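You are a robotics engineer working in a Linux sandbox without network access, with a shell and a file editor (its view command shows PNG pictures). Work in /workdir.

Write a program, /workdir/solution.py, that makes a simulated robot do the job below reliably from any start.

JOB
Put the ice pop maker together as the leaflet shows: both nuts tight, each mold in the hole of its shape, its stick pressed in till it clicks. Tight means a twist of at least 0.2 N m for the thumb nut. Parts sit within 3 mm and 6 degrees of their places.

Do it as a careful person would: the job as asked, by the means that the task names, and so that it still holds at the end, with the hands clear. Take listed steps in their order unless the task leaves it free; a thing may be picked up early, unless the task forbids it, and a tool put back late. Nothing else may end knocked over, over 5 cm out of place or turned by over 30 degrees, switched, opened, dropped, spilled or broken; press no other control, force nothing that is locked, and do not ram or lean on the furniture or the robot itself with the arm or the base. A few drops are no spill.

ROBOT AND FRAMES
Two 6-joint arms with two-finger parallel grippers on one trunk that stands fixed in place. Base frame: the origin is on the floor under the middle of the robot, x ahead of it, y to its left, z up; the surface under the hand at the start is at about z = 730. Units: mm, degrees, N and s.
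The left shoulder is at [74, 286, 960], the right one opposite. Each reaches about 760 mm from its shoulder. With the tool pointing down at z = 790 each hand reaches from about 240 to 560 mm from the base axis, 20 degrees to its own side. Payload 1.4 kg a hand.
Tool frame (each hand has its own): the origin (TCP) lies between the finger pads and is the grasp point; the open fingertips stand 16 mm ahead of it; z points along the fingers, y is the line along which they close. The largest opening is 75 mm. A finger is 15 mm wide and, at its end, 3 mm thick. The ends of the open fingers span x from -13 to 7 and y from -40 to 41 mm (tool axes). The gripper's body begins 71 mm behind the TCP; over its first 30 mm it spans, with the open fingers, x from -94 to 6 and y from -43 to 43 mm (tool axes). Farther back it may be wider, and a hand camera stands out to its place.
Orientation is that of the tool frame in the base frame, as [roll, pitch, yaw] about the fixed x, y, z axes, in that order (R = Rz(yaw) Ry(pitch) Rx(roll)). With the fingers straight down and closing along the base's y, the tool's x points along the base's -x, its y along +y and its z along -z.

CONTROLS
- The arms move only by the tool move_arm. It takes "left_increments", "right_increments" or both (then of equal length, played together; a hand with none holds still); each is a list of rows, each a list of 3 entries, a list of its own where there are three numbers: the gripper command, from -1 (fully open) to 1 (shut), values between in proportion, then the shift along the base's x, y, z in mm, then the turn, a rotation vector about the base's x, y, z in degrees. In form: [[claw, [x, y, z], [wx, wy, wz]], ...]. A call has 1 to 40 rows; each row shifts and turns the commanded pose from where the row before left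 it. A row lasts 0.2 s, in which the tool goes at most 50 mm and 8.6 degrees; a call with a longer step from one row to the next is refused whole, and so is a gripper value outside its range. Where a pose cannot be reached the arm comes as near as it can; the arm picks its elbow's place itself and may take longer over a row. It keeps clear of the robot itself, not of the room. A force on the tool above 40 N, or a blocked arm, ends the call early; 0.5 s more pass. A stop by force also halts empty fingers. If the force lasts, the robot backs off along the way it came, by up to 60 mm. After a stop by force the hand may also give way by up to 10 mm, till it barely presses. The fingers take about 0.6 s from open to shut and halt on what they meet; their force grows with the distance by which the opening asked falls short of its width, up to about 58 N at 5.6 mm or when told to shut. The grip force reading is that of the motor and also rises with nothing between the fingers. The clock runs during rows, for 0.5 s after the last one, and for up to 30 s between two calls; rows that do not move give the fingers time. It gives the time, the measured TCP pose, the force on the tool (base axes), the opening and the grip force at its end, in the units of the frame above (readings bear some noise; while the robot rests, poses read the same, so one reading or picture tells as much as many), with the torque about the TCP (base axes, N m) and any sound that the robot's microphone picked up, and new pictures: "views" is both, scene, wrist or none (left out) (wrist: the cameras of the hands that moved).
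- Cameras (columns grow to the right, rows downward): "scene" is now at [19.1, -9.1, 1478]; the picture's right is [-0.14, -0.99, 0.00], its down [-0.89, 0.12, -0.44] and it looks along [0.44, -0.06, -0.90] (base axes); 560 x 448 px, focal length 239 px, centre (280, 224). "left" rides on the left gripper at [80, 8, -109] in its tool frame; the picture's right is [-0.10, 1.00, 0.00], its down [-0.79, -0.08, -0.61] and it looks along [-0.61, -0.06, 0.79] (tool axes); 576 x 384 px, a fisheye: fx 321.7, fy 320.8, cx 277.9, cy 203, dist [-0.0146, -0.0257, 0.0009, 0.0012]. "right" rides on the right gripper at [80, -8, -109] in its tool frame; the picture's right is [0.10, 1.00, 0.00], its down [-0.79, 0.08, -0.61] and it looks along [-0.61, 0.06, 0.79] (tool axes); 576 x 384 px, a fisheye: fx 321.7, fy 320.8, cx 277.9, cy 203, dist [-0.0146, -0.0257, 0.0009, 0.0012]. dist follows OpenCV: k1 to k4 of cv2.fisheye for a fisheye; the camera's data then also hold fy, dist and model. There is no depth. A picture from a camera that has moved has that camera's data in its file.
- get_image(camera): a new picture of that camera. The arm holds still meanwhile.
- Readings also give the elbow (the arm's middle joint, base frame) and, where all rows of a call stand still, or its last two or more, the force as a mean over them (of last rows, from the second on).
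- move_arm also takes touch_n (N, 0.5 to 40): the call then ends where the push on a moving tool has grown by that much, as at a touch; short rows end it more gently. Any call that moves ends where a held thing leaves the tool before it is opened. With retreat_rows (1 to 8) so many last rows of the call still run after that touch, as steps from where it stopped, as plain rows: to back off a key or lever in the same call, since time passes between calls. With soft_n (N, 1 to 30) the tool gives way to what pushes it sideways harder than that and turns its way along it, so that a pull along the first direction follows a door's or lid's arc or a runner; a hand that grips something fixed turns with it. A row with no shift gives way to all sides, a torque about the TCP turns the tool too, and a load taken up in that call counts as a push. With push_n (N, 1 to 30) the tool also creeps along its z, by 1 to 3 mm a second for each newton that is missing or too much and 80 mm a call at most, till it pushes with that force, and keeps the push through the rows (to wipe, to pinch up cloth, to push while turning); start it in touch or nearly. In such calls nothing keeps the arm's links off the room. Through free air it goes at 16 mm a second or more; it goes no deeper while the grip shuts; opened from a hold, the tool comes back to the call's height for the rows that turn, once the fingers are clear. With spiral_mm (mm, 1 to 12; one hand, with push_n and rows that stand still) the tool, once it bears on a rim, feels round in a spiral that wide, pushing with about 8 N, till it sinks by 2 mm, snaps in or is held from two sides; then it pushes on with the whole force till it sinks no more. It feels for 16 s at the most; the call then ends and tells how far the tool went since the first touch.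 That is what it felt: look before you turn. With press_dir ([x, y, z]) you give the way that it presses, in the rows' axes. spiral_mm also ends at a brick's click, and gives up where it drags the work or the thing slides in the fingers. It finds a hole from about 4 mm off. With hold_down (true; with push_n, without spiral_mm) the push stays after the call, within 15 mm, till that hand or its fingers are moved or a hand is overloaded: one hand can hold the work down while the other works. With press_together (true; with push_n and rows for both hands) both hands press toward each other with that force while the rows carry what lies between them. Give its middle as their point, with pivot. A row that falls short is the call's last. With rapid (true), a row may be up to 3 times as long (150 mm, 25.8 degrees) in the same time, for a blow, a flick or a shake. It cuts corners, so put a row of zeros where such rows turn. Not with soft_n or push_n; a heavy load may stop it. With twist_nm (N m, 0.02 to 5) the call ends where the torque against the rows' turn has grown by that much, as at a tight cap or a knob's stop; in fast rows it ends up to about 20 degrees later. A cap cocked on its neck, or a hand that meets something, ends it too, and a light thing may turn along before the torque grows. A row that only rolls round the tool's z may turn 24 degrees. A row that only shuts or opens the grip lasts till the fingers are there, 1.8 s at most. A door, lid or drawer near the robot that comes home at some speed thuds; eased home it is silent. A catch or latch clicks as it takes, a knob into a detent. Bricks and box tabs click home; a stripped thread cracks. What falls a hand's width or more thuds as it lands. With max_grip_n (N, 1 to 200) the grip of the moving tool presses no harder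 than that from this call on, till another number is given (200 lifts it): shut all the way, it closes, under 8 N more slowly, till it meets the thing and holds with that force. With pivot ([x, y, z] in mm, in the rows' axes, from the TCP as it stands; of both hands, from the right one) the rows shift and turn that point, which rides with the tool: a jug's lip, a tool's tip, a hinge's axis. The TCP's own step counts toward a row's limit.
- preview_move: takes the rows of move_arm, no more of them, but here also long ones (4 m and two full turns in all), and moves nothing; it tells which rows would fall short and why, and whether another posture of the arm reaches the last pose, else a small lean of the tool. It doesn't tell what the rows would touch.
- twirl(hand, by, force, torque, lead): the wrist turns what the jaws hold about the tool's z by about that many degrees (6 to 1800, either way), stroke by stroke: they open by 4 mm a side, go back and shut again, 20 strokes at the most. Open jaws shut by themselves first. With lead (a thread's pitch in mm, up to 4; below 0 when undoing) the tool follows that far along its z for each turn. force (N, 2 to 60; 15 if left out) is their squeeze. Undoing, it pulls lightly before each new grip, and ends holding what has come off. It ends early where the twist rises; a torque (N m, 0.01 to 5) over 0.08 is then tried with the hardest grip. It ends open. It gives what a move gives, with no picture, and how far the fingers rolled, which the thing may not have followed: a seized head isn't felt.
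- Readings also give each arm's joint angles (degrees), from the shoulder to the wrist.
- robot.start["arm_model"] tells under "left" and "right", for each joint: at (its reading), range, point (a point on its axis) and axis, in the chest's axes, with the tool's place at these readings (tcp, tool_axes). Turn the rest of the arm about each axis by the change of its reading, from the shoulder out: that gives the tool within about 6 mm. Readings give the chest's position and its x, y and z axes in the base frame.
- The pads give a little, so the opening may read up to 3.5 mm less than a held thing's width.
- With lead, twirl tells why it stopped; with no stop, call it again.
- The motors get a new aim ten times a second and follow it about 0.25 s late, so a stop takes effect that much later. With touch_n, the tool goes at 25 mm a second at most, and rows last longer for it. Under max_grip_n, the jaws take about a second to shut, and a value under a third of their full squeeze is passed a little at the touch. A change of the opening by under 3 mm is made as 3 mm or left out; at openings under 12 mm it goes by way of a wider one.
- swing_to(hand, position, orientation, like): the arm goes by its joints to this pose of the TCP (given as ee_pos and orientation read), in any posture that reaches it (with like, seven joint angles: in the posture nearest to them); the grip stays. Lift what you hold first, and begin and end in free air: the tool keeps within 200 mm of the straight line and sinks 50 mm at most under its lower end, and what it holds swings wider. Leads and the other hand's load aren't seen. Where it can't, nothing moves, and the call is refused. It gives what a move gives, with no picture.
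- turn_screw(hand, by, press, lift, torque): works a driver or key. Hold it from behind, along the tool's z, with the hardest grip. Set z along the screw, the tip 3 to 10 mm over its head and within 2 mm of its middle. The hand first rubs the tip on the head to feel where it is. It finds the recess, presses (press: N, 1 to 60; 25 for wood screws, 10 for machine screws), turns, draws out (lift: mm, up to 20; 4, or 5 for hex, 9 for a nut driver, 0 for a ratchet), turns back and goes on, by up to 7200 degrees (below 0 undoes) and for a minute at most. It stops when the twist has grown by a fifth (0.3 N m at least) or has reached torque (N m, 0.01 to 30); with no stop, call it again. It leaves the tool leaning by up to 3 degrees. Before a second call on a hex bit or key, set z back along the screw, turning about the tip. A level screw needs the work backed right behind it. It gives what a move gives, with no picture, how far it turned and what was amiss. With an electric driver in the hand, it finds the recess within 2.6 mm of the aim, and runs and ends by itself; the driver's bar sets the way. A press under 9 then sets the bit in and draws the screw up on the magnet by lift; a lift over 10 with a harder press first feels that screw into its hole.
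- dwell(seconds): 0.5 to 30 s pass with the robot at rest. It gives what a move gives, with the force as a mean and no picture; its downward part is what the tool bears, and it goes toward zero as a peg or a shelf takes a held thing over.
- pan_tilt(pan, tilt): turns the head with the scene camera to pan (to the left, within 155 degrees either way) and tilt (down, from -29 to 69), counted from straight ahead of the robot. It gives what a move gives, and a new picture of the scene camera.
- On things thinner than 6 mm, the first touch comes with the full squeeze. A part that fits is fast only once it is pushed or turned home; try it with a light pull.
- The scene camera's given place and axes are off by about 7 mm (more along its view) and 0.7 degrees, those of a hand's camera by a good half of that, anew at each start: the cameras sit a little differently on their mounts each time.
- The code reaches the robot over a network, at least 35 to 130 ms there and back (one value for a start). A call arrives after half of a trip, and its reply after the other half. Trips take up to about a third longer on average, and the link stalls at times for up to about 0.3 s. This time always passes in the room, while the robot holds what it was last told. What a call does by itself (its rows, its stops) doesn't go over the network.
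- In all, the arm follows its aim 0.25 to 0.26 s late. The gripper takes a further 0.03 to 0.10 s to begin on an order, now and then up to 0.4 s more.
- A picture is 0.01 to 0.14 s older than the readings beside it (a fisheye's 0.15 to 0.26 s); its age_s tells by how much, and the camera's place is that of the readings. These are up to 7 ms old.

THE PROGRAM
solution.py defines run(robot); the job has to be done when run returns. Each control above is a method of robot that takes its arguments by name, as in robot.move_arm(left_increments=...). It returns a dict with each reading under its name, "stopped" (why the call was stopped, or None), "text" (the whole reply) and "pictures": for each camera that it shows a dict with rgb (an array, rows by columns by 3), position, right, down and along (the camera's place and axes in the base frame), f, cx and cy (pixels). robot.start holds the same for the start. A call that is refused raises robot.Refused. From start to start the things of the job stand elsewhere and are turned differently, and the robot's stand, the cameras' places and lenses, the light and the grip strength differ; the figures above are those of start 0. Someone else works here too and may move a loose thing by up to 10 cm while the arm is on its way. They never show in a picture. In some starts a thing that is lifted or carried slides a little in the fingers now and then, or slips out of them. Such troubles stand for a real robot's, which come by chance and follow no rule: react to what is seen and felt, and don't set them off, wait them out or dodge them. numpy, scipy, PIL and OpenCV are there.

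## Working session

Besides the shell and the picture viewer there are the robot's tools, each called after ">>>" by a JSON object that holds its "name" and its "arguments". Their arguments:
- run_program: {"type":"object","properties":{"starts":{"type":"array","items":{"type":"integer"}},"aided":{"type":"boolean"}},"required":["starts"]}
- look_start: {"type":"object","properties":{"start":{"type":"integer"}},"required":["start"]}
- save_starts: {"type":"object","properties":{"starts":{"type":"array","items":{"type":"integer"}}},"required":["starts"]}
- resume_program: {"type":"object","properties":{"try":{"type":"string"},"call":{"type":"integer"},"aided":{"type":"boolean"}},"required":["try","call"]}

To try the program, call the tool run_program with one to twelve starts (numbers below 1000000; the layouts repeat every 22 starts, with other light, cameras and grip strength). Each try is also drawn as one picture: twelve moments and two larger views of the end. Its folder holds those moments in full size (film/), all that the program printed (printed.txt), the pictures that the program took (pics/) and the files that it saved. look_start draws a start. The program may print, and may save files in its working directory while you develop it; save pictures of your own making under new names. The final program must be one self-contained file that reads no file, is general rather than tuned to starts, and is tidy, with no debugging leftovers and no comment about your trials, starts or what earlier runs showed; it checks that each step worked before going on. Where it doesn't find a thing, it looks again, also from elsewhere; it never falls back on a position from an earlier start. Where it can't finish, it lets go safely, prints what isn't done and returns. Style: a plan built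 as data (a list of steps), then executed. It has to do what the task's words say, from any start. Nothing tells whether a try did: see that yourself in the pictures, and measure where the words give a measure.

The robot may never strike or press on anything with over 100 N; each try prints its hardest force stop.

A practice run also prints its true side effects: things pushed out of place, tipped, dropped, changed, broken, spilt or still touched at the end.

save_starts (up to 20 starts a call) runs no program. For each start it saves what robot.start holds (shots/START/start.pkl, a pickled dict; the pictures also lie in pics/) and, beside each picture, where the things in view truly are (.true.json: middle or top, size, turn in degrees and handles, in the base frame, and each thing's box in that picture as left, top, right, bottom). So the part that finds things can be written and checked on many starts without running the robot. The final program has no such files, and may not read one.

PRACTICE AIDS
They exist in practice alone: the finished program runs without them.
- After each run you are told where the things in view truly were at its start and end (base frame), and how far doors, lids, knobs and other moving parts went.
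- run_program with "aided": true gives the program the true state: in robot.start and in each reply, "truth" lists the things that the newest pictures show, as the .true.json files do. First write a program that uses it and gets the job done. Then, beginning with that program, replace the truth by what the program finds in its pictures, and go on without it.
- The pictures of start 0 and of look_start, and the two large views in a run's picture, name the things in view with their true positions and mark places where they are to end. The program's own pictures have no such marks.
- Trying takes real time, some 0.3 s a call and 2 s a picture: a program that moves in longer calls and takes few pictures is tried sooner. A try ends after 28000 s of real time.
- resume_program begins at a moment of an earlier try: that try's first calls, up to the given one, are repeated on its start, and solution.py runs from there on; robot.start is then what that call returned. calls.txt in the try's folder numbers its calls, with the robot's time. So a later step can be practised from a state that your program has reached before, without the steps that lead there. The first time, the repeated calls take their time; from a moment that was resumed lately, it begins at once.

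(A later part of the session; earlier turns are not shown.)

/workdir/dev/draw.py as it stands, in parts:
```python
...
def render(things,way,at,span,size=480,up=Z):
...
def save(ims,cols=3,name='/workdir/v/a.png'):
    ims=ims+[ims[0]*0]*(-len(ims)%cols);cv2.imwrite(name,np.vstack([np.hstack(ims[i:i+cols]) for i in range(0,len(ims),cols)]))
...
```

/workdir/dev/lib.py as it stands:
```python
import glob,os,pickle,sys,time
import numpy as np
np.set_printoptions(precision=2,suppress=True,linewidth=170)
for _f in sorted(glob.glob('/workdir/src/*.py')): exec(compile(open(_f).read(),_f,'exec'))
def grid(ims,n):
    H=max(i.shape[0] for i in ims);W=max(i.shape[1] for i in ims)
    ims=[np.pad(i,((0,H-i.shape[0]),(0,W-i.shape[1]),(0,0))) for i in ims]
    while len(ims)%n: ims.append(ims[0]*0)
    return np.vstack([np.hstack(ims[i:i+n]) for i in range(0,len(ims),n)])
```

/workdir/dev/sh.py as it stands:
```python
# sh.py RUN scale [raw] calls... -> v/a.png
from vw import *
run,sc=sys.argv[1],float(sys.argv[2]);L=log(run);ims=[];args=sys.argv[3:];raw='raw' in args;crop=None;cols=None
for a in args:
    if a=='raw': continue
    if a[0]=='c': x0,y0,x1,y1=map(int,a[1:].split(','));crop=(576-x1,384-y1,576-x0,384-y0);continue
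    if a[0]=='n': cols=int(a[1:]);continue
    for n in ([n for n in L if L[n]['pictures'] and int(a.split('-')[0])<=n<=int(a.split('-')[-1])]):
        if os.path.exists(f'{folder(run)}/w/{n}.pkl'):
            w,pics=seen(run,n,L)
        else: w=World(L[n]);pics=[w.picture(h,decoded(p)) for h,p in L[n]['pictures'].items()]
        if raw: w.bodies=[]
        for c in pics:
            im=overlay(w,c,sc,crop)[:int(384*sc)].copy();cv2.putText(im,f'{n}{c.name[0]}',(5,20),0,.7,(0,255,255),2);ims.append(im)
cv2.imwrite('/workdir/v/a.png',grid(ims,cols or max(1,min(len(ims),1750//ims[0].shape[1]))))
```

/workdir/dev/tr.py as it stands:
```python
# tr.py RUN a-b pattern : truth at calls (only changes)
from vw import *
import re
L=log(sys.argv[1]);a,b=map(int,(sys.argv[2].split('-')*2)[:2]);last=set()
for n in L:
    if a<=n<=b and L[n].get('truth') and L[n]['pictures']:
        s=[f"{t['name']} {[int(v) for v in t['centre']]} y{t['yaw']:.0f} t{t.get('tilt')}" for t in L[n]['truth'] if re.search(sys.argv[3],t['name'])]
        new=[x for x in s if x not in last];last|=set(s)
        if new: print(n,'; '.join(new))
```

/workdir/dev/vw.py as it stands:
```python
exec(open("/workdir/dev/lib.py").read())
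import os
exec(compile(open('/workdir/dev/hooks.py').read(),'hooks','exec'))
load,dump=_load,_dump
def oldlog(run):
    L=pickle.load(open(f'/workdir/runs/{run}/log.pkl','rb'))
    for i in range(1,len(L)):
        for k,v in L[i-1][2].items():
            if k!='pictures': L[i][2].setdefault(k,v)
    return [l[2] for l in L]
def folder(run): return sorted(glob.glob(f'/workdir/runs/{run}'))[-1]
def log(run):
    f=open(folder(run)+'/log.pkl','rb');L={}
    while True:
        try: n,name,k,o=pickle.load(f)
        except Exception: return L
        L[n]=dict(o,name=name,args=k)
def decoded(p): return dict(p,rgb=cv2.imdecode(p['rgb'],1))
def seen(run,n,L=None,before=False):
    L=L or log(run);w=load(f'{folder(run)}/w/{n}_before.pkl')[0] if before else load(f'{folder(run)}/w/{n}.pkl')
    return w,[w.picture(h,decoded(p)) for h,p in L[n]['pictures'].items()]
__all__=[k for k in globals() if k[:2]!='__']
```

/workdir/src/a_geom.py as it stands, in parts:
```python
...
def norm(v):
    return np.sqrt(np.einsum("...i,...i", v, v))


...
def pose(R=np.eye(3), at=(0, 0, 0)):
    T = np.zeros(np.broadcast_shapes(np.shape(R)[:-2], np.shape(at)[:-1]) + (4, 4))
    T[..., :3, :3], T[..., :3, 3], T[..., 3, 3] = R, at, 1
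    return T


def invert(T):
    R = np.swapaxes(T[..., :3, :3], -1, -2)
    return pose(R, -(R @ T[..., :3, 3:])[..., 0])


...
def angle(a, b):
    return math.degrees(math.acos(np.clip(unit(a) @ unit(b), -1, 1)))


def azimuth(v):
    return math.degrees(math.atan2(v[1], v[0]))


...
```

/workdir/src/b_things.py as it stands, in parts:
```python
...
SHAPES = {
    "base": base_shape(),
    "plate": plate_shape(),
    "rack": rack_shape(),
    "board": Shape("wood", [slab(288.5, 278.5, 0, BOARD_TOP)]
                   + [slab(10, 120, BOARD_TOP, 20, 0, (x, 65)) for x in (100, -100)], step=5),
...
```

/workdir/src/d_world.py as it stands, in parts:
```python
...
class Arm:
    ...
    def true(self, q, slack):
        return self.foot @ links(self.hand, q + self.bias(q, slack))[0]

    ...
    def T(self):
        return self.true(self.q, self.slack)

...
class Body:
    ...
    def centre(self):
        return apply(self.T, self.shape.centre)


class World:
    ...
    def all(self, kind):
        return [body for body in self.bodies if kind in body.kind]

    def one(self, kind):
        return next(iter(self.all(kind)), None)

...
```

View /workdir/v/a.png

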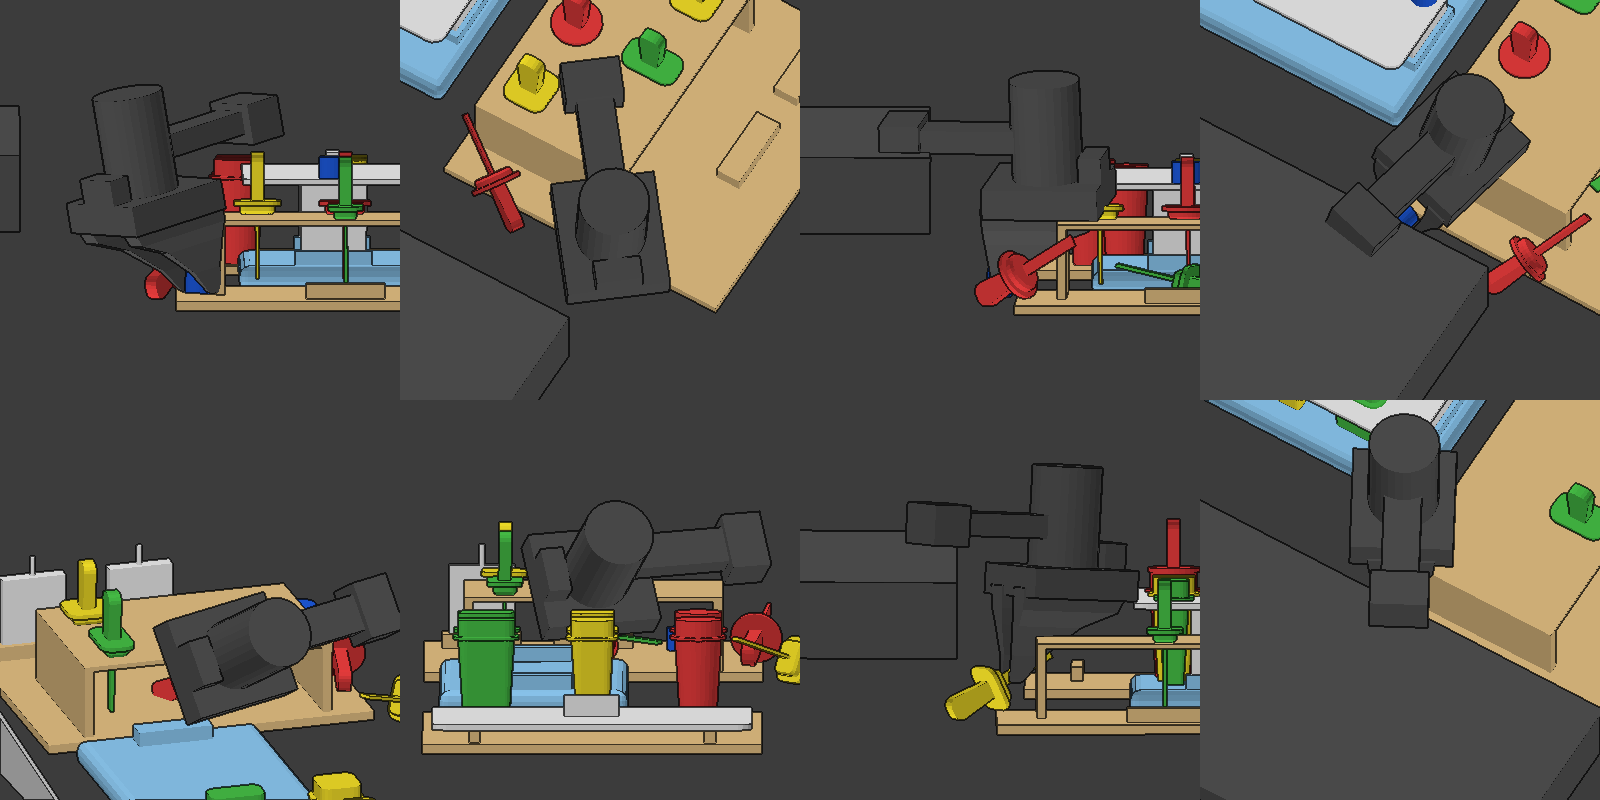

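```bash
cd /workdir/dev; export OMP_NUM_THREADS=1 OPENBLAS_NUM_THREADS=1; cat > t62.py <<'E'
from draw import *
th=[];rx=[]
for n in range(22):
    w=load(f'worlds/{n}.pkl');r=w.one('rack').T;rx.append((n,*r[:2,3].round().astype(int).tolist(),round(azimuth(r[:3,0])),*(w.one('base').T[:2,3]-r[:2,3]).round().astype(int).tolist()))
    for b in w.bodies:
        if b.kind=='nut' or 'stick' in b.kind and b.T[2,2]<.95: th.append((b.shape,invert(r)@b.T))
print(rx,len(th))
rack=[(SHAPES['rack'],np.eye(4))]
save([render(th+rack,-Z,np.array([-40,20,0.]),520,700),render(th+[(SHAPES['rack'],pose(at=-100*Z))],-Z,np.array([-40,20,0.]),520,700)],2)
E
python3 t62.py
```

```text
[(0, 389, -359, 0, 50, 305), (1, 441, -373, 0, 50, 305), (2, 439, -368, 0, 51, 304), (3, 542, -375, 0, 23, 309), (4, 490, -323, 0, 51, 305), (5, 388, -319, 0, 51, 305), (6, 438, -363, 0, 29, 311), (7, 438, -471, 0, 26, 308), (8, 437, -280, 0, 51, 305), (9, 492, -369, 0, 50, 304), (10, 389, -359, 0, 50, 305), (11, 488, -262, 0, 51, 304), (12, 388, -458, 0, 50, 304), (13, 486, -363, 0, 51, 304), (14, 440, -270, 0, 51, 305), (15, 391, -460, 0, 50, 305), (16, 488, -472, 0, 51, 304), (17, 341, -319, 0, 49, 305), (18, 390, -309, 0, 50, 305), (19, 489, -306, 0, 50, 304), (20, 338, -415, 0, 50, 305), (21, 381, -427, -1, 60, 307)] 98
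```

View /workdir/v/a.png

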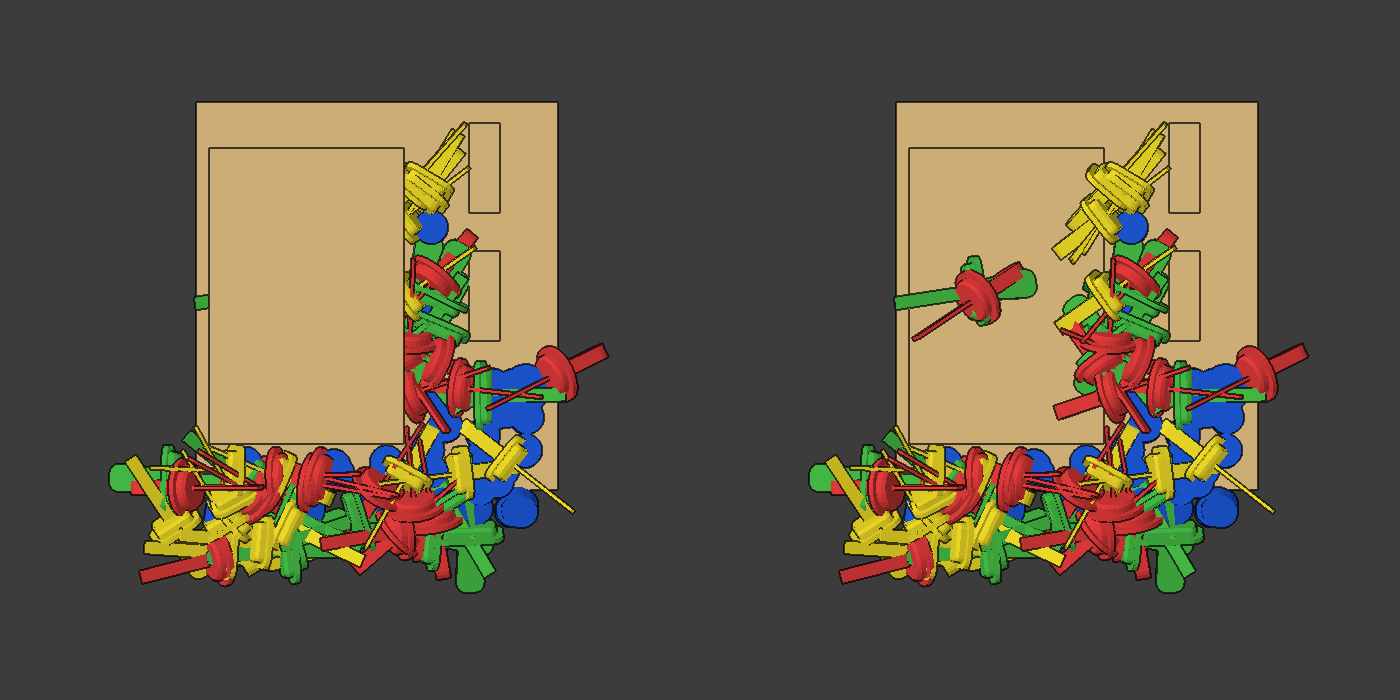

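```bash
cd /workdir; grep -v ' low \[' runs/028_start5/out.txt | cut -c1-170 | sed -n '/screw left nut #0/,/place far round/p'; grep adopt runs/028_start5/out.txt | grep nut; cd dev; python3 tr.py 028_start5 250-310 'nut' | head -20;  python3 sh.py 028_start5 0.7 n4 251 259 261 263 265 267 274 281
```

```text
== [250] t=557.4 cpu=77 screw left nut #0
  [250] pinch nut at [ 238. -369.  745.] right w25 z11 t11 c1.1 exit [ 0.  0. 25.]
  [256] pinch -> opening 28.1
  [259] take -> sup 0.50/36 off plan [-3.3 -1.1  0.  -0.1  2.6  0.8]
  [259] hand_over [443.  51. 911.]
  [261] pinch nut at [446.  53. 909.] left w25 z14 t62 c3.8 exit None
screw left nut, attempt 1: the nut has moved
== [263] t=587.3 cpu=80 screw left nut #1
  [263] hand_over [383. -40. 900.]
  [266] pinch nut at [383. -39. 898.] left w25 z14 t48 c3.8 exit None
screw left nut, attempt 2: the nut is not between the fingers
== [277] t=614.5 cpu=81 screw left nut #2
  [277] hand_over [374.  30. 896.]
  [280] pinch nut at [373.  30. 898.] left w25 z14 t46 c3.1 exit None
screw left nut, attempt 3: the nut is not between the fingers
  [289] lay_aside nut [375.7  29.6 897.5] z[-0.66  0.34  0.67] x[0.75 0.27 0.61] sup 0.62/26
  [289] put_down nut [ 369. -279.  814.] [ 0. -1.  0.]
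  [298] put_down -> nut [ 367.8 -289.8  810.7] z[-0.06 -0.99  0.09] x[-1.    0.06  0.04] sup 0.57/41
== [298] t=662.7 cpu=84 screw left nut #3
  [298] pinch nut at [ 368. -290.  811.] right w25 z11 t40 c4.6 exit [ 0.  0. 25.]
  [305] pinch -> opening 25.7
  [308] take -> sup 0.71/27 off plan [ -4.4  -1.4   8.4   1.2 -18.1  -0.6]
  [308] put_down nut [277.  44. 729.] [0. 0. 1.]
  [317] put_down -> nut [283.3  51.1 739.3] z[-0.01  0.02  1.  ] x[1.   0.09 0.01] sup 0.68/48
  [317] pinch nut at [283.  51. 739.] left w25 z11 t1 c0.6 exit [ 0.  0. 25.]
  [327] pinch -> opening 25.9
  [330] take -> sup 0.51/34 off plan [ 0.2  0.7  2.4  0.1 -0.6  0.1]
  [330] insert t1
  [342] feel_for -> -2.8 [1.5, -0.8, 0.9]
  [343] insert -> [0.6 0.3 0.4]
  [390] stopped: stopped in row 21 (left hand): the torque grew by the amount asked; the commanded pose is now the measured one
  [392] tighten sweep 58
  [406] tighten -> True
== [409] t=927.8 cpu=102 place far round mold #0
  [26] adopt -> nut [ 234.7 -308.   744.7] z[-0.39  0.02  0.92] x[-0.42 -0.89 -0.16] sup 0.82/145 bore 3.1
  [26] adopt -> nut [ 238.2 -368.8  745.5] z[-0.3   0.95  0.09] x[0.94 0.28 0.16] sup 0.66/133 bore 0.9
250 thumb nut [440, -133, 834] y-111 t0; thumb nut [239, -371, 745] y-49 t33
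259 thumb nut [238, -373, 770] y-45 t25
261 thumb nut [445, 51, 910] y-15 t39
266 thumb nut [383, -41, 899] y-17 t34
280 thumb nut [373, 28, 898] y2 t64
292 thumb nut [367, -288, 845] y126 t7
298 thumb nut [369, -291, 810] y126 t0
308 thumb nut [373, -290, 837] y125 t1
```

View /workdir/v/a.png

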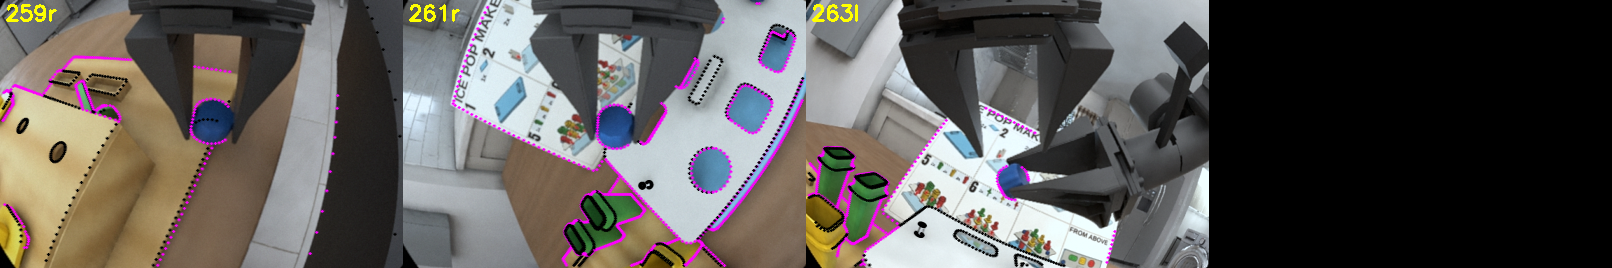

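```bash
cd /workdir; cat src/e_find.py; cat dev/err.py; cat dev/t35.py
```

```text
# ------------------------------------------------------------------ finding things

CHANCE = np.random.default_rng(0)
VIVID = ("red", "green", "yellow", "blue")
LEANS = {"stick": (0, 104, 116), "mold": (0, 83, 180), "stand": (0, 90), "nut": (0, 90), "plate": (0,)}


def family(kind):
    return kind.split()[-1]


def spun(T, changes, about):
    """Poses that are shifted and turned in the base's axes, each about a point of its own frame."""
    R = Rotation.from_rotvec(changes[:, 3:], degrees=True).as_matrix() @ T[..., :3, :3]
    return pose(R, apply(T, about) + changes[:, :3] - R @ about)


class Sheet:
    """A picture, and what the known things explain of it."""

    def __init__(self, picture, table):
        self.picture = picture
        height, width = picture.cover.shape
        pixels = np.mgrid[0:width:2, 0:height:2].T.reshape(-1, 2) + 0.5
        self.rays, self.size = picture.rays(pixels), (width, height)
        self.depth, self.owner = np.full(len(pixels), FAR), np.full(len(pixels), "", object)
        self.open = picture.shows(np.mgrid[0:width, 0:height].T, 0)
        ground = picture.at_height(pixels, TABLE)
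        self.off_table = self.whole(((ground[:, :2] < table[0]) | (ground[:, :2] > table[1])).any(1))
        self.pixel_area = self.whole(norm(ground - picture.T[:3, 3]) / picture.focal[0]) ** 2
        smooth = cv2.GaussianBlur(picture.rgb, (0, 0), 0.7)
        above = {colour: feature(colour, smooth) - least for colour, (_, least, _) in COLOURS.items()}
        if picture.name == "scene":
            brown = (self.off_table == 0) & self.open & (smooth[..., 0] > 1.3 * smooth[..., 2])
            above["wood"] -= np.median(above["wood"][brown]) + 0.022 if brown.any() else 0
        self.looks = {colour: ramp(above[colour], -drop / 3, drop / 3).astype(np.float32)
                      for colour, (_, _, drop) in COLOURS.items()}
        self.looks["sky"] *= 1 - self.looks["blue"]
        self.looks["wood"] *= 1 - np.maximum(self.looks["yellow"], self.looks["green"])

    def whole(self, coarse):
        coarse = coarse.reshape(self.size[1] // 2, -1).astype(np.float32)
        return cv2.resize(coarse, self.size, interpolation=cv2.INTER_NEAREST)

    def paint(self, shape, T):
        depth = depth_of(shape, T, self.picture.T[:3, 3], self.rays)
        self.owner[depth < self.depth] = shape.colour
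        self.depth = np.minimum(self.depth, depth)

    def tune(self, kind):
        """Rates each pixel for a thing of that kind: +1 if it calls for one, -1 if it rules one out."""
        colour = SHAPES[kind].colour
        hiding = VIVID + ("white",) * (colour == "wood")
        unexplained = {each: self.looks[each] * (1 - cv2.dilate(self.whole(self.owner == each), np.ones((5, 5))))
                       for each in (colour, *hiding)}
        other = np.max([unexplained[each] * (each != colour) for each in unexplained], 0)
        if kind == "stand":
            patches = cv2.connectedComponents((unexplained[colour] * self.open > 0.3).astype(np.uint8))[1]
            areas = np.bincount(patches.ravel(), (self.pixel_area * (1 + 20 * self.off_table)).ravel())
            unexplained[colour] *= areas[patches] < 20000
        elif colour == "white":
            unexplained[colour] *= 1 - self.off_table * (self.whole(self.owner == "") > 0)
        self.rating = (unexplained[colour] - (1 - self.looks[colour]) * (1 - other)) * self.open
        self.layers = np.dstack([self.rating, np.minimum(self.whole(self.depth) + 5, self.picture.cover)])

    def rate(self, points):
        """The rating at points (rows x columns x 3), zero where they are hidden."""
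        layers = sample(self.layers, self.picture.pixels(points).clip(-9, 999))
        return layers[..., 0] * (layers[..., 1] > norm(points - self.picture.T[:3, 3].astype(points.dtype)))


class Finder:
    """Looks in pictures for poses at which a thing covers the pixels of its colour that nothing else explains."""

    def __init__(self, world, pictures, without=()):
        self.world, self.pictures = world, pictures
        self.sheets = [Sheet(picture, world.table) for picture in pictures]
        for body in world.bodies:
            if body not in without:
                self.paint(body)

    def paint(self, body):
        for sheet in self.sheets:
            sheet.paint(body.shape, body.T)

    def tune(self, kind):
        for sheet in self.sheets:
            sheet.tune(kind)

    def score(self, shape, poses, count=120):
        """For each pose, the area that speaks for it less that against it, and all of the area that speaks."""
        skin, normals, area = shape.skin(count)
        poses = poses.astype(np.float32)
        points = skin.astype(np.float32) @ poses[:, :3, :3].transpose(0, 2, 1) + poses[:, None, :3, 3]
        centres = apply(poses, shape.centre)
        total, speaking = np.zeros((2, len(poses)))
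        for sheet in self.sheets:
            to_eye = sheet.picture.T[:3, 3] - centres
            i = np.flatnonzero(unit(to_eye) @ sheet.picture.T[:3, 2] < -0.4)
            if len(i):
                facing = ((unit(to_eye[i])[:, None] @ poses[i, :3, :3])[:, 0] @ normals.T).clip(0)
                rating = sheet.rate(points[i]) * facing
                weight = area * np.minimum(sheet.picture.focal[0] / norm(to_eye[i]), 1) ** 2
                total[i] += weight * rating.sum(1)
                speaking[i] += weight * abs(rating).sum(1)
        sunk = np.maximum(TABLE - 3 - points[..., 2].min(1), 0)
        return total - sunk * speaking / 20, speaking

    def climb(self, shape, poses, spread, count=120, tumble=True):
        """The best pose near any of the given ones, by random steps that grow finer."""
        scores = self.score(shape, poses, count)[0]
        for kept, tries, rounds, scale in ((150, 1, 7, 1.0), (40, 3, 8, 0.7), (10, 10, 8, 0.4), (2, 40, 6, 0.2)):
            best = np.argsort(-scores)[:kept]
            poses, scores = poses[best], scores[best]
            for _ in range(rounds):
                trial = np.repeat(poses, tries, 0)
                steps = CHANCE.normal(size=(len(trial), 6)) * spread * scale * CHANCE.uniform(0.2, 1, (len(trial), 1))
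                trial = spun(trial, steps, shape.centre)
                if tumble:
                    rolls = CHANCE.uniform(0, 180, len(trial)) * (CHANCE.random(len(trial)) < 0.3)
                    trial = trial @ pose(rot(Z, rolls))
                rated = self.score(shape, trial, count)[0].reshape(-1, tries)
                pick = rated.argmax(1) + tries * np.arange(len(poses))
                better = rated.max(1) > scores
                poses[better], scores[better] = trial[pick[better]], rated.max(1)[better]
        T = poses[scores.argmax()]
        total, speaking = self.score(shape, T[None], count)
        return T, total[0], total[0] / max(speaking[0], 1)

    def level(self, kind, around, reach, turns=15):
        """A thing that lies level, within reach of the given pose."""
        self.tune(kind)
        changes = CHANCE.uniform(-1, 1, (1500, 6)) * np.r_[np.broadcast_to(reach, 2), 0, 0, 0, turns]
        shape = SHAPES[kind]
        return self.climb(shape, spun(around, changes, shape.centre), LEVEL * (20, 20, 0, 0, 0, 4), 300, False)

    def spots(self, low, high, count, tried):
        """Points in a box, away from those tried, at which the pictures agree on an unexplained thing."""
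        spots = [np.zeros((0, 3))]
        for sheet in self.sheets:
            pixels = np.argwhere(sheet.rating > 0.6)[:, ::-1]
            if len(pixels):
                pixels = pixels[CHANCE.integers(len(pixels), size=30000 // len(self.sheets))]
                spots.append(sheet.picture.at_height(pixels, CHANCE.uniform(low[2], high[2], len(pixels))))
        spots = np.vstack(spots)
        spots = spots[((spots > low) & (spots < high)).all(1)]
        for point in tried:
            spots = spots[norm(spots - point) > 40]
        if len(spots) < 10:
            return None
        votes = np.array([sheet.rate(spots[None])[0] for sheet in self.sheets])
        votes = np.minimum(votes.clip(0).sum(0), 3) + 1.5 * votes.clip(None, 0).sum(0)
        odds = np.exp(3 * (votes - votes.max()))
        return spots[CHANCE.choice(len(spots), count, p=odds / odds.sum())]

    def judge(self, kind, T):
        """Fits a pose to the edges. Gives the pose, and a merit that is zero unless the thing is there."""
        trial = self.world.add(kind, T, np.array([2, 2, 2, 3, 3, 5.0]))
        self.world.fit(self.pictures, [trial], current=False)
        self.world.remove(trial)
        total, speaking = self.score(trial.shape, trial.T[None], 400)
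        coloured = total[0] > max(0.45 * speaking[0], 100)
        outlined = kind == "stand" and trial.support > 0.52 and trial.evidence > 80 and total[0] > -0.6 * speaking[0]
        new = all(norm(body.centre - trial.centre) > 12 for body in self.world.all(kind))
        there = new and trial.support > 0.45 and trial.evidence > 14 and (coloured or outlined)
        return trial.T, max(total[0], 100) * trial.support * there

    def loose(self, kind, low, high, count=1500):
        """The best pose of a part within a box, standing or lying, and its merit."""
        shape, found, tried = SHAPES[kind], [(None, 0.0)], []
        rolls = {"round stick": (0, 45, 90, 135), "square stick": (0, 90), "plate": (0, 90)}.get(kind, (0,))
        for _ in range(3):
            spots = self.spots(low, high, count, tried)
            if spots is None or any(merit for _, merit in found):
                break
            for lean in LEANS[family(kind)]:
                R = rot(Z, CHANCE.uniform(0, 360, count)) @ rot(Y, lean) @ rot(Z, 90 * CHANCE.integers(2, size=count))
                skin = shape.skin(120)[0][CHANCE.integers(120, size=count)]
                poses = pose(R, spots - (R @ skin[..., None])[..., 0])
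                T, _, share = self.climb(shape, poses, np.array([8, 8, 8, 5, 5, 18.0]))
                tried.append(apply(T, shape.centre))
                if share > 0.3:
                    found += [self.judge(kind, T @ pose(rot(Z, roll))) for roll in rolls]
        return max(found, key=lambda each: each[1])
# err.py RUN [a-b] [regex]: error of (held body - base or plate) against truth at each look, in base axes
from vw import *
import re
NAME={'stand':'end stand','nut':'thumb nut','plate':'mold plate','base':'freezer base'}
def tname(k): return NAME.get(k,k.replace(' stick',' pop stick'))
def truth_of(L,n,b):
    ts=[t for t in L[n].get('truth') or [] if t['name']==tname(b.kind)]
    t=min(ts,key=lambda t:norm(np.array(t['centre'])-b.centre),default=None)
    return t if t and norm(np.array(t['centre'])-b.centre)<25 else None
if __name__=='__main__':
  L=log(sys.argv[1]);a,b=map(int,(sys.argv[2] if len(sys.argv)>2 else '0-9999').split('-'));rx=sys.argv[3] if len(sys.argv)>3 else '.'
  for n in L:
    f=f'{folder(sys.argv[1])}/w/{n}.pkl'
    if a<=n<=b and os.path.exists(f):
        w=load(f);ref=w.one('base');t0=truth_of(L,n,ref)
        if t0: off=ref.centre-np.array(t0['centre'])-(0,0,.5)
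        for body in w.bodies:
            if body.arm and re.search(rx,body.kind) and t0:
                t=truth_of(L,n,body)
                if t and norm(body.centre[:2]-ref.centre[:2])<160: print(n,body.kind,(body.centre-off-t['centre']).round(1),'tilt',round(angle(body.T[:3,2],Z),1),t.get('tilt'),f'sup {body.support:.2f}/{body.evidence:.0f}','sd',np.sqrt(np.diag(w.P)[body.slot][:3]).round(1))
# offline: redo collect on the logged survey pictures
from vw import *
import json
class J(Surveyor):
    def __init__(s,w): s.world=w;s.arms=w.arms
for s in sys.argv[1:]:
    run=f'00[789]_start{s}';L=log(run);w=None;pics=[];t=time.time();k=0
    for n in sorted(L):
        if w is None: w=World(L[n]);j=J(w)
        w.read({**L[0],**cur,**L[n]}) if n else None
        cur={**(cur if n else {}),**{a:b for a,b in L[n].items() if a!='pictures'}}
        if n and L[n]['pictures']:
            (h,p),=L[n]['pictures'].items();pic=w.picture(h,decoded(p));pics.append(pic)
            if h=='scene': j.overview=lambda:pic;j.find_furniture()
            else: w.fit([pic],with_fingers=sum(p.name==h for p in pics)<5);w.watch([pic])
    dump((w,pics),f"worlds/pre{s}.pkl");j.collect(pics,*j.box()) if not os.environ.get("PRE") else 0
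    print(s,'%.0fs'%(time.time()-t),'missing',j.missing(),'doubt',[b.kind for b in w.bodies if b.doubted],'rack %.2f'%w.one('rack').support,[(b.kind[:3]+b.kind[-3:],round(float(b.support),2),round(b.evidence)) for b in w.bodies if b.kind in('stand','nut') or b.kind in PARTS and b.support<.6],[(round(b.bore,1),b.T[:3,2].round(1)) for b in w.all('nut')])
    dump(w,f'/workdir/dev/worlds/{s}.pkl')
```

```bash
cd /workdir; cat src/c_camera.py; ls runs | tr '\n' ' '; python3 -c "
import json;print(json.load(open('shots/5/pics/000_scene.true.json')))" | cut -c1-900
```

```text
# ------------------------------------------------------------------ pictures and edges

# For each colour: a feature that is high on it (u and v are red less green and green less blue,
# as shares of their sum), the least value that it has on the thing, and its least drop at the outline.
COLOURS = {
    "red": (lambda u, v, light: u - 0.6 * abs(v), 0.12, 0.08),
    "green": (lambda u, v, light: np.minimum(-u, v), 0.06, 0.07),
    "yellow": (lambda u, v, light: v - 0.3 * u.clip(0) + 2 * (u + 0.02).clip(None, 0), 0.165, 0.06),
    "blue": (lambda u, v, light: 0.6 * u.clip(None, 0) - v, 0.06, 0.04),
    "sky": (lambda u, v, light: -u - 2 * v.clip(0), 0.06, 0.05),
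    "white": (lambda u, v, light: 0.3 * np.minimum(light, 0.35) - abs(u) - 0.4 * abs(v), 0.048, 0.022),
    "wood": (lambda u, v, light: v - 0.5 * abs(u) + 0.04 * light, 0.068, 0.03),
    "dark": (lambda u, v, light: -0.4 * light - abs(u) - abs(v), -0.26, 0.06),
}
FAR = 1e5


def feature(colour, rgb):
    red, green, blue = np.moveaxis(rgb, -1, 0)
    total = red + green + blue + 12
    return COLOURS[colour][0]((red - green) / total, (green - blue) / total, total / 777)


def ramp(value, low, high):
    return np.clip((value - low) / (high - low), 0, 1)


def sample(image, pixels, how=cv2.INTER_LINEAR):
    """The image's values at an array of pixels (rows x columns x 2)."""
    return cv2.remap(image, pixels.astype(np.float32), None, how, borderMode=cv2.BORDER_REPLICATE)


class Picture:
    """A picture with its lens; T is the camera's pose."""

    def __init__(self, name, data):
        self.name, self.rgb = name, data["rgb"].astype(np.float32)
        self.focal = np.array([data["f"], data.get("fy", data["f"])])
        self.middle = np.array([data["cx"], data["cy"]])
        self.lens = data.get("dist")
        self.size = np.array(self.rgb.shape[1::-1])
        R = Rotation.from_matrix(np.c_[data["right"], data["down"], data["along"]]).as_matrix()
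        self.told = self.T = pose(R, data["position"])
        self.cover = np.full(self.rgb.shape[:2], FAR, np.float32)

    def bent(self, a):
        k, square = self.lens, a * a
        return a * (1 + square * (k[0] + square * (k[1] + square * (k[2] + square * k[3]))))

    def pixels(self, points):
        p = (points - self.T[:3, 3]) @ self.T[:3, :3]
        if self.lens is None:
            return p[..., :2] / np.maximum(p[..., 2:], 1) * self.focal + self.middle
        off = np.hypot(p[..., 0], p[..., 1]) + 1e-9
        scale = self.bent(np.minimum(np.arctan2(off, p[..., 2]), 1.5)) / off
        return p[..., :2] * scale[..., None] * self.focal + self.middle

    def rays(self, pixels):
        flat = (pixels - self.middle) / self.focal
        if self.lens is None:
            return unit(np.c_[flat, np.ones(len(flat))]) @ self.T[:3, :3].T
        a = off = norm(flat) + 1e-9
        for _ in range(8):
            a = a + off - self.bent(a)
        return np.c_[flat * (np.sin(a) / off)[:, None], np.cos(a)] @ self.T[:3, :3].T

    def at_height(self, pixels, z):
        rays = self.rays(pixels)
        return self.T[:3, 3] + rays * ((z - self.T[2, 3]) / np.minimum(rays[:, 2], -1e-3))[:, None]

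    def hide(self, clouds, margin):
        """Notes that convex pieces of the robot, each a cloud of points, hide what lies behind them."""
        for cloud in clouds:
            cloud = cloud[unit(cloud - self.T[:3, 3]) @ self.T[:3, 2] > 0.1]
            if len(cloud) > 2:
                outline = cv2.convexHull(self.pixels(cloud).clip(-2000, 2000).round().astype(np.int32))
                mask = cv2.fillConvexPoly(np.zeros(self.cover.shape, np.uint8), outline, 1)
                mask = cv2.polylines(mask, [outline], True, 1, 2 * margin) > 0
                self.cover[mask] = np.minimum(self.cover[mask], norm(cloud - self.T[:3, 3]).min())

    def shows(self, pixels, distances):
        """Whether what lies that far off at these pixels is in the picture and not behind the robot."""
        inside = ((pixels > 4) & (pixels < self.size - 5)).all(-1)
        if self.lens is not None:
            inside &= norm((pixels - self.middle) / self.focal) < 0.98
        whole = np.clip(pixels + 0.5, 0, self.size - 1).astype(int)
        return inside & (self.cover[whole[..., 1], whole[..., 0]] > distances)


def depth_of(shape, T, eye, rays):
    """How far rays from the eye go before they meet a shape at pose T."""
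    depth = np.full(len(rays), np.inf)
    to_centre = apply(T, shape.centre) - eye
    near = to_centre @ to_centre - (rays @ to_centre) ** 2 < (shape.radius + 1) ** 2
    if near.any():
        depth[near] = shape.depth(apply(invert(T), eye), rays[near] @ T[:3, :3])
    return depth


class Edges:
    """The edges of a shape that a picture should show: outlines, and borders of lit top faces."""

    def __init__(self, picture, shape, T, others):
        self.picture, self.shape = picture, shape
        eye = picture.T[:3, 3]
        to_eye = apply(invert(T), eye) - shape.points
        front_a, front_b = (to_eye * shape.faces_a).sum(1) > 0, (to_eye * shape.faces_b).sum(1) > 0
        up_a, up_b = shape.faces_a @ T[2, :3], shape.faces_b @ T[2, :3]
        outline = front_a != front_b
        lit = (np.maximum(up_a * front_a, up_b * front_b) > 0.8) & (abs(up_a - up_b) > 0.6)
        i = np.flatnonzero(outline | lit)
        points = apply(T, shape.points[i])
        shown = picture.shows(picture.pixels(points), norm(points - eye))
        i, points = i[shown], points[shown]
        distance, rays = norm(points - eye), unit(points - eye)
        darker = (shape.faces_a[i] - shape.faces_b[i]) * np.sign(up_b - up_a)[i, None]
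        away = np.where(outline[i, None], shape.faces_a[i] + shape.faces_b[i], darker) @ T[:3, :3].T
        across = np.cross(rays, shape.tangents[i] @ T[:3, :3].T)
        spacing = norm(across) * shape.shares[i] * shape.step * picture.focal[0] / distance
        across = unit(across) * np.sign((across * away).sum(1))[:, None]
        outer = unit(rays + across * 2.5 / picture.focal[0])
        seen = depth_of(shape, T, eye, rays) > distance - 1.5
        behind = depth_of(shape, T, eye, outer)
        alike = np.isfinite(behind)
        for other, T_other in others:
            j = np.flatnonzero(seen)
            both = depth_of(other, T_other, eye, np.vstack([rays[j], outer[j]])).reshape(2, -1)
            seen[j] = (both[0] > distance[j] - 1.5) & (both[1] > distance[j] - 8)
            alike[j] = np.where(both[1] < behind[j], other.colour == shape.colour, alike[j])
            behind[j] = np.minimum(behind[j], both[1])
        by_colour = outline[i] & ~alike
        self.index, self.by_colour = i, by_colour
        self.across, self.weights = across @ T[:3, :3], np.minimum(spacing / 4, 1.0)
        self.keep(seen & (by_colour | lit[i]))

    def keep(self, which):
        self.index, self.by_colour = self.index[which], self.by_colour[which]
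        self.across, self.weights = self.across[which], self.weights[which]

    def search(self, T, covariance, limit):
        """Looks across each edge for steps of the right kind, as far as the pose is in doubt."""
        picture, shape = self.picture, self.shape
        points = apply(T, shape.points[self.index])
        pixels = picture.pixels(points)
        slopes = np.stack([picture.pixels(points + 0.01 * axis) - pixels for axis in (X, Y, Z)], 2) / 0.01
        along = unit((slopes @ (shape.tangents[self.index] @ T[:3, :3].T)[..., None])[..., 0])
        normal = along[:, ::-1] * (1, -1)
        normal *= np.sign((normal * (slopes @ (self.across @ T[:3, :3].T)[..., None])[..., 0]).sum(1))[:, None]
        slopes = (normal[..., None] * slopes).sum(1)
        J = self.jacobian = np.c_[slopes, np.cross(points - apply(T, shape.centre), slopes) * RAD, self.by_colour]
        self.reach = math.ceil(np.clip(2.2 * np.sqrt(np.percentile((J @ covariance * J).sum(1), 90)), 3, limit))
        offsets = np.arange(-self.reach - 2.5, self.reach + 2.6, 0.5)
        line = pixels[:, None] + normal[:, None] * offsets[:, None]
        rgb = sum(sample(picture.rgb, line + along[:, None] * aside, cv2.INTER_CUBIC) for aside in (-1.2, 0, 1.2)) / 3
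        rgb = rgb.clip(0)
        step = rgb[:, 5:-3] - rgb[:, 3:-5]
        strength = np.where(self.by_colour[:, None], norm(step), -step.sum(2) / math.sqrt(3))
        value, (least, drop) = feature(shape.colour, rgb), COLOURS[shape.colour][1:]
        inside, outside = value[:, 1:-9], value[:, 9:-1]
        gate = np.where(self.by_colour[:, None], ramp(inside - outside, drop / 2, drop), 1.0)
        gate *= ramp(np.maximum(inside, value[:, 3:-7]), least - drop / 2, least)
        gate *= picture.shows(line[:, 5:-5], norm(points - picture.T[:3, 3])[:, None])
        before, peak, after = strength[:, :-2], strength[:, 1:-1], strength[:, 2:]
        top = (peak > before) & (peak >= after)
        self.found = offsets[5:-5] + top * 0.25 * (before - after) / np.minimum(before - 2 * peak + after, -1e-6)
        self.trust = top * gate * ramp(peak, 3, 12) * (1 + peak / 30)
        best = np.argsort(-self.trust, axis=1)[:, :6]
        self.found, self.trust = np.take_along_axis(self.found, best, 1), np.take_along_axis(self.trust, best, 1)

    def match(self, expected, spread):
        """Where each edge most likely lies, given where it is expected, and its weight."""
        odds = self.trust * np.exp(-0.5 * ((self.found - expected[:, None]) / spread) ** 2)
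        total = odds.sum(1) + 1e-9
        return (odds * self.found).sum(1) / total, self.weights * total / (total + 0.25)
002_start1 004_start0 005_start0 005_start21 005_start8 006_start0 007_start14 007_start3 007_start9 008_start0 008_start1 008_start10 008_start11 008_start2 008_start4 008_start5 008_start6 008_start7 008_start8 009_start9 010_start9 011_start9 012_start9 013_start9 014_start9 015_start9 016_start9 017_start9 018_start9 019_start9 020_start0 020_start9 021_start0 021_start15 021_start21 021_start3 021_start9 022_start0 023_start0 024_start21 025_start15 026_start12 026_start13 026_start16 026_start17 026_start18 026_start19 026_start20 027_start0 028_start1 028_start18 028_start2 028_start3 028_start5 {'time_s': 0.0, 'things': [{'name': 'freezer base', 'centre': [440.0, -15.0, 747.0], 'size': [280.0, 160.0, 35.0], 'yaw': -90.0, 'tilt': 0, 'foot_top_z': [730.0, 765.0], 'box': [239, 190, 322, 233]}, {'name': 'end stand', 'centre': [390.0, -400.0, 782.0], 'size': [12.0, 56.0, 88.0], 'yaw': -90.0, 'tilt': 0, 'foot_top_z': [738.0, 826.0], 'box': [389, 202, 405, 226]}, {'name': 'end stand', 'centre': [485.0, -400.0, 782.0], 'size': [12.0, 56.0, 88.0], 'yaw': -90.0, 'tilt': 0, 'foot_top_z': [738.0, 826.0], 'box': [382, 178, 397, 202]}, {'name': 'mold plate', 'centre': [390.0, 360.0, 761.0], 'size': [272.0, 154.0, 23.0], 'yaw': 0.0, 'tilt': 0, 'foot_top_z': [750.0, 773.0], 'box': [136, 191, 192, 266]}, {'name': 'round mold', 'centre': [300.0, 250.0, 782.0], 'size': [46.0, 46.0, 89.0], 'yaw': 0.0, 'tilt': 0, 'foot_top_z': [738.0, 827.0], 'box': [183, 234, 204, 256]}, {'name': 'round mold', 'ce
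```

```bash
cd /workdir/dev; export OMP_NUM_THREADS=1 OPENBLAS_NUM_THREADS=1; ls worlds; cat > t63.py <<'E'
from vw import *
import json
for n in range(22):
    w=load(f'worlds/{n}.pkl');ts=[]
    for f in glob.glob(f'../shots/{n}/pics/*.true.json'): ts+=json.load(open(f))['things']
    out=[]
    for b in w.all('nut'):
        c=[t for t in ts if t['name']=='thumb nut'];t=min(c,key=lambda t:norm(np.array(t['centre'])-b.centre)) if c else None
        out.append(f"est {angle(b.T[:3,2],Z):3.0f} true {t['tilt'] if t and norm(np.array(t['centre'])-b.centre)<25 else '?'} z {b.centre[2]:.0f}/{t['centre'][2] if t else 0} sup {b.support:.2f}/{b.evidence:.0f} bore {b.bore:.1f}")
    print(n,' | '.join(out))
print([t for t in ts if 'nut' in t['name']][0])
E
python3 t63.py
```

```text
0.pkl
1.pkl
10.pkl
11.pkl
12.pkl
13.pkl
14.pkl
15.pkl
16.pkl
17.pkl
18.pkl
19.pkl
2.pkl
20.pkl
21.pkl
3.pkl
4.pkl
5.pkl
6.pkl
7.pkl
8.pkl
9.pkl
pre0.pkl
pre10.pkl
pre11.pkl
pre3.pkl
pre4.pkl
pre6.pkl
pre7.pkl
pre8.pkl
pre9.pkl
0 est   3 true 0 z 748/747.0 sup 0.80/130 bore 2.4 | est   1 true 0 z 748/747.0 sup 0.83/132 bore 2.7
1 est  19 true 20 z 744/744.0 sup 0.85/131 bore 2.5 | est   2 true 0 z 748/747.0 sup 0.89/80 bore 2.1
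2 est   1 true 0 z 748/747.0 sup 0.84/221 bore 4.0 | est   2 true 0 z 748/747.0 sup 0.78/233 bore 3.6
3 est   1 true 0 z 748/747.0 sup 0.75/190 bore 2.5 | est  19 true 21 z 744/744.0 sup 0.81/147 bore 2.5
4 est  24 true 24 z 744/744.0 sup 0.84/195 bore 3.8 | est   3 true ? z 749/744.0 sup 0.71/73 bore 0.6
5 est  27 true 33 z 746/745.0 sup 0.80/126 bore 2.6 | est  22 true 23 z 745/744.0 sup 0.85/99 bore 1.7
6 est   3 true 0 z 748/747.0 sup 0.89/116 bore 2.1 | est   3 true 0 z 748/747.0 sup 0.83/85 bore 1.4
7 est   2 true 0 z 748/747.0 sup 0.87/116 bore 2.1 | est   3 true 0 z 748/747.0 sup 0.86/92 bore 2.0
8 est   1 true 0 z 748/747.0 sup 0.87/138 bore 3.5 | est   1 true 0 z 748/747.0 sup 0.81/78 bore 2.1
9 est   1 true 0 z 748/747.0 sup 0.81/201 bore 2.7 | est  23 true 22 z 745/744.0 sup 0.85/168 bore 2.8
10 est   2 true 0 z 747/747.0 sup 0.88/141 bore 3.4 | est   2 true 0 z 748/747.0 sup 0.86/112 bore 2.4
11 est   1 true 0 z 748/747.0 sup 0.84/212 bore 3.9 | est  19 true 20 z 744/744.0 sup 0.83/177 bore 3.9
12 est   5 true 0 z 747/747.0 sup 0.85/110 bore 3.2 | est   4 true 0 z 746/747.0 sup 0.88/118 bore 2.4
13 est   1 true 0 z 747/747.0 sup 0.82/147 bore 3.3 | est   3 true 0 z 747/747.0 sup 0.86/145 bore 3.0
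14 est   1 true 0 z 748/747.0 sup 0.85/194 bore 3.0 | est   1 true 0 z 748/747.0 sup 0.80/190 bore 4.3
15 est   4 true 0 z 739/739.0 sup 0.86/144 bore 2.5 | est   4 true 0 z 748/747.0 sup 0.78/124 bore 2.3
16 est   3 true 0 z 748/747.0 sup 0.00/0 bore 1.6 | est   2 true 0 z 748/747.0 sup 0.78/6 bore 1.3
17 est  21 true 25 z 745/744.0 sup 0.66/158 bore 2.4 | est   3 true 0 z 748/747.0 sup 0.84/152 bore 3.4
18 est   2 true 0 z 747/747.0 sup 0.85/109 bore 3.3 | est   2 true 0 z 747/747.0 sup 0.85/108 bore 2.2
19 est   2 true 0 z 748/747.0 sup 0.84/144 bore 3.0 | est   4 true 22 z 744/744.0 sup 0.65/136 bore 2.8
20 est   3 true 0 z 748/747.0 sup 0.56/5 bore 2.3 | est   3 true 0 z 748/747.0 sup 0.00/0 bore 2.2
21 est   3 true 0 z 747/747.0 sup 0.87/135 bore 3.2 | est  90 true 87 z 746/743.0 sup 0.78/107 bore 0.0
{'name': 'thumb nut', 'centre': [222.0, -304.0, 743.0], 'size': [27.0, 27.0, 19.0], 'yaw': -99.0, 'tilt': 87, 'foot_top_z': [729.0, 757.0], 'box': [366, 248, 378, 258]}
```

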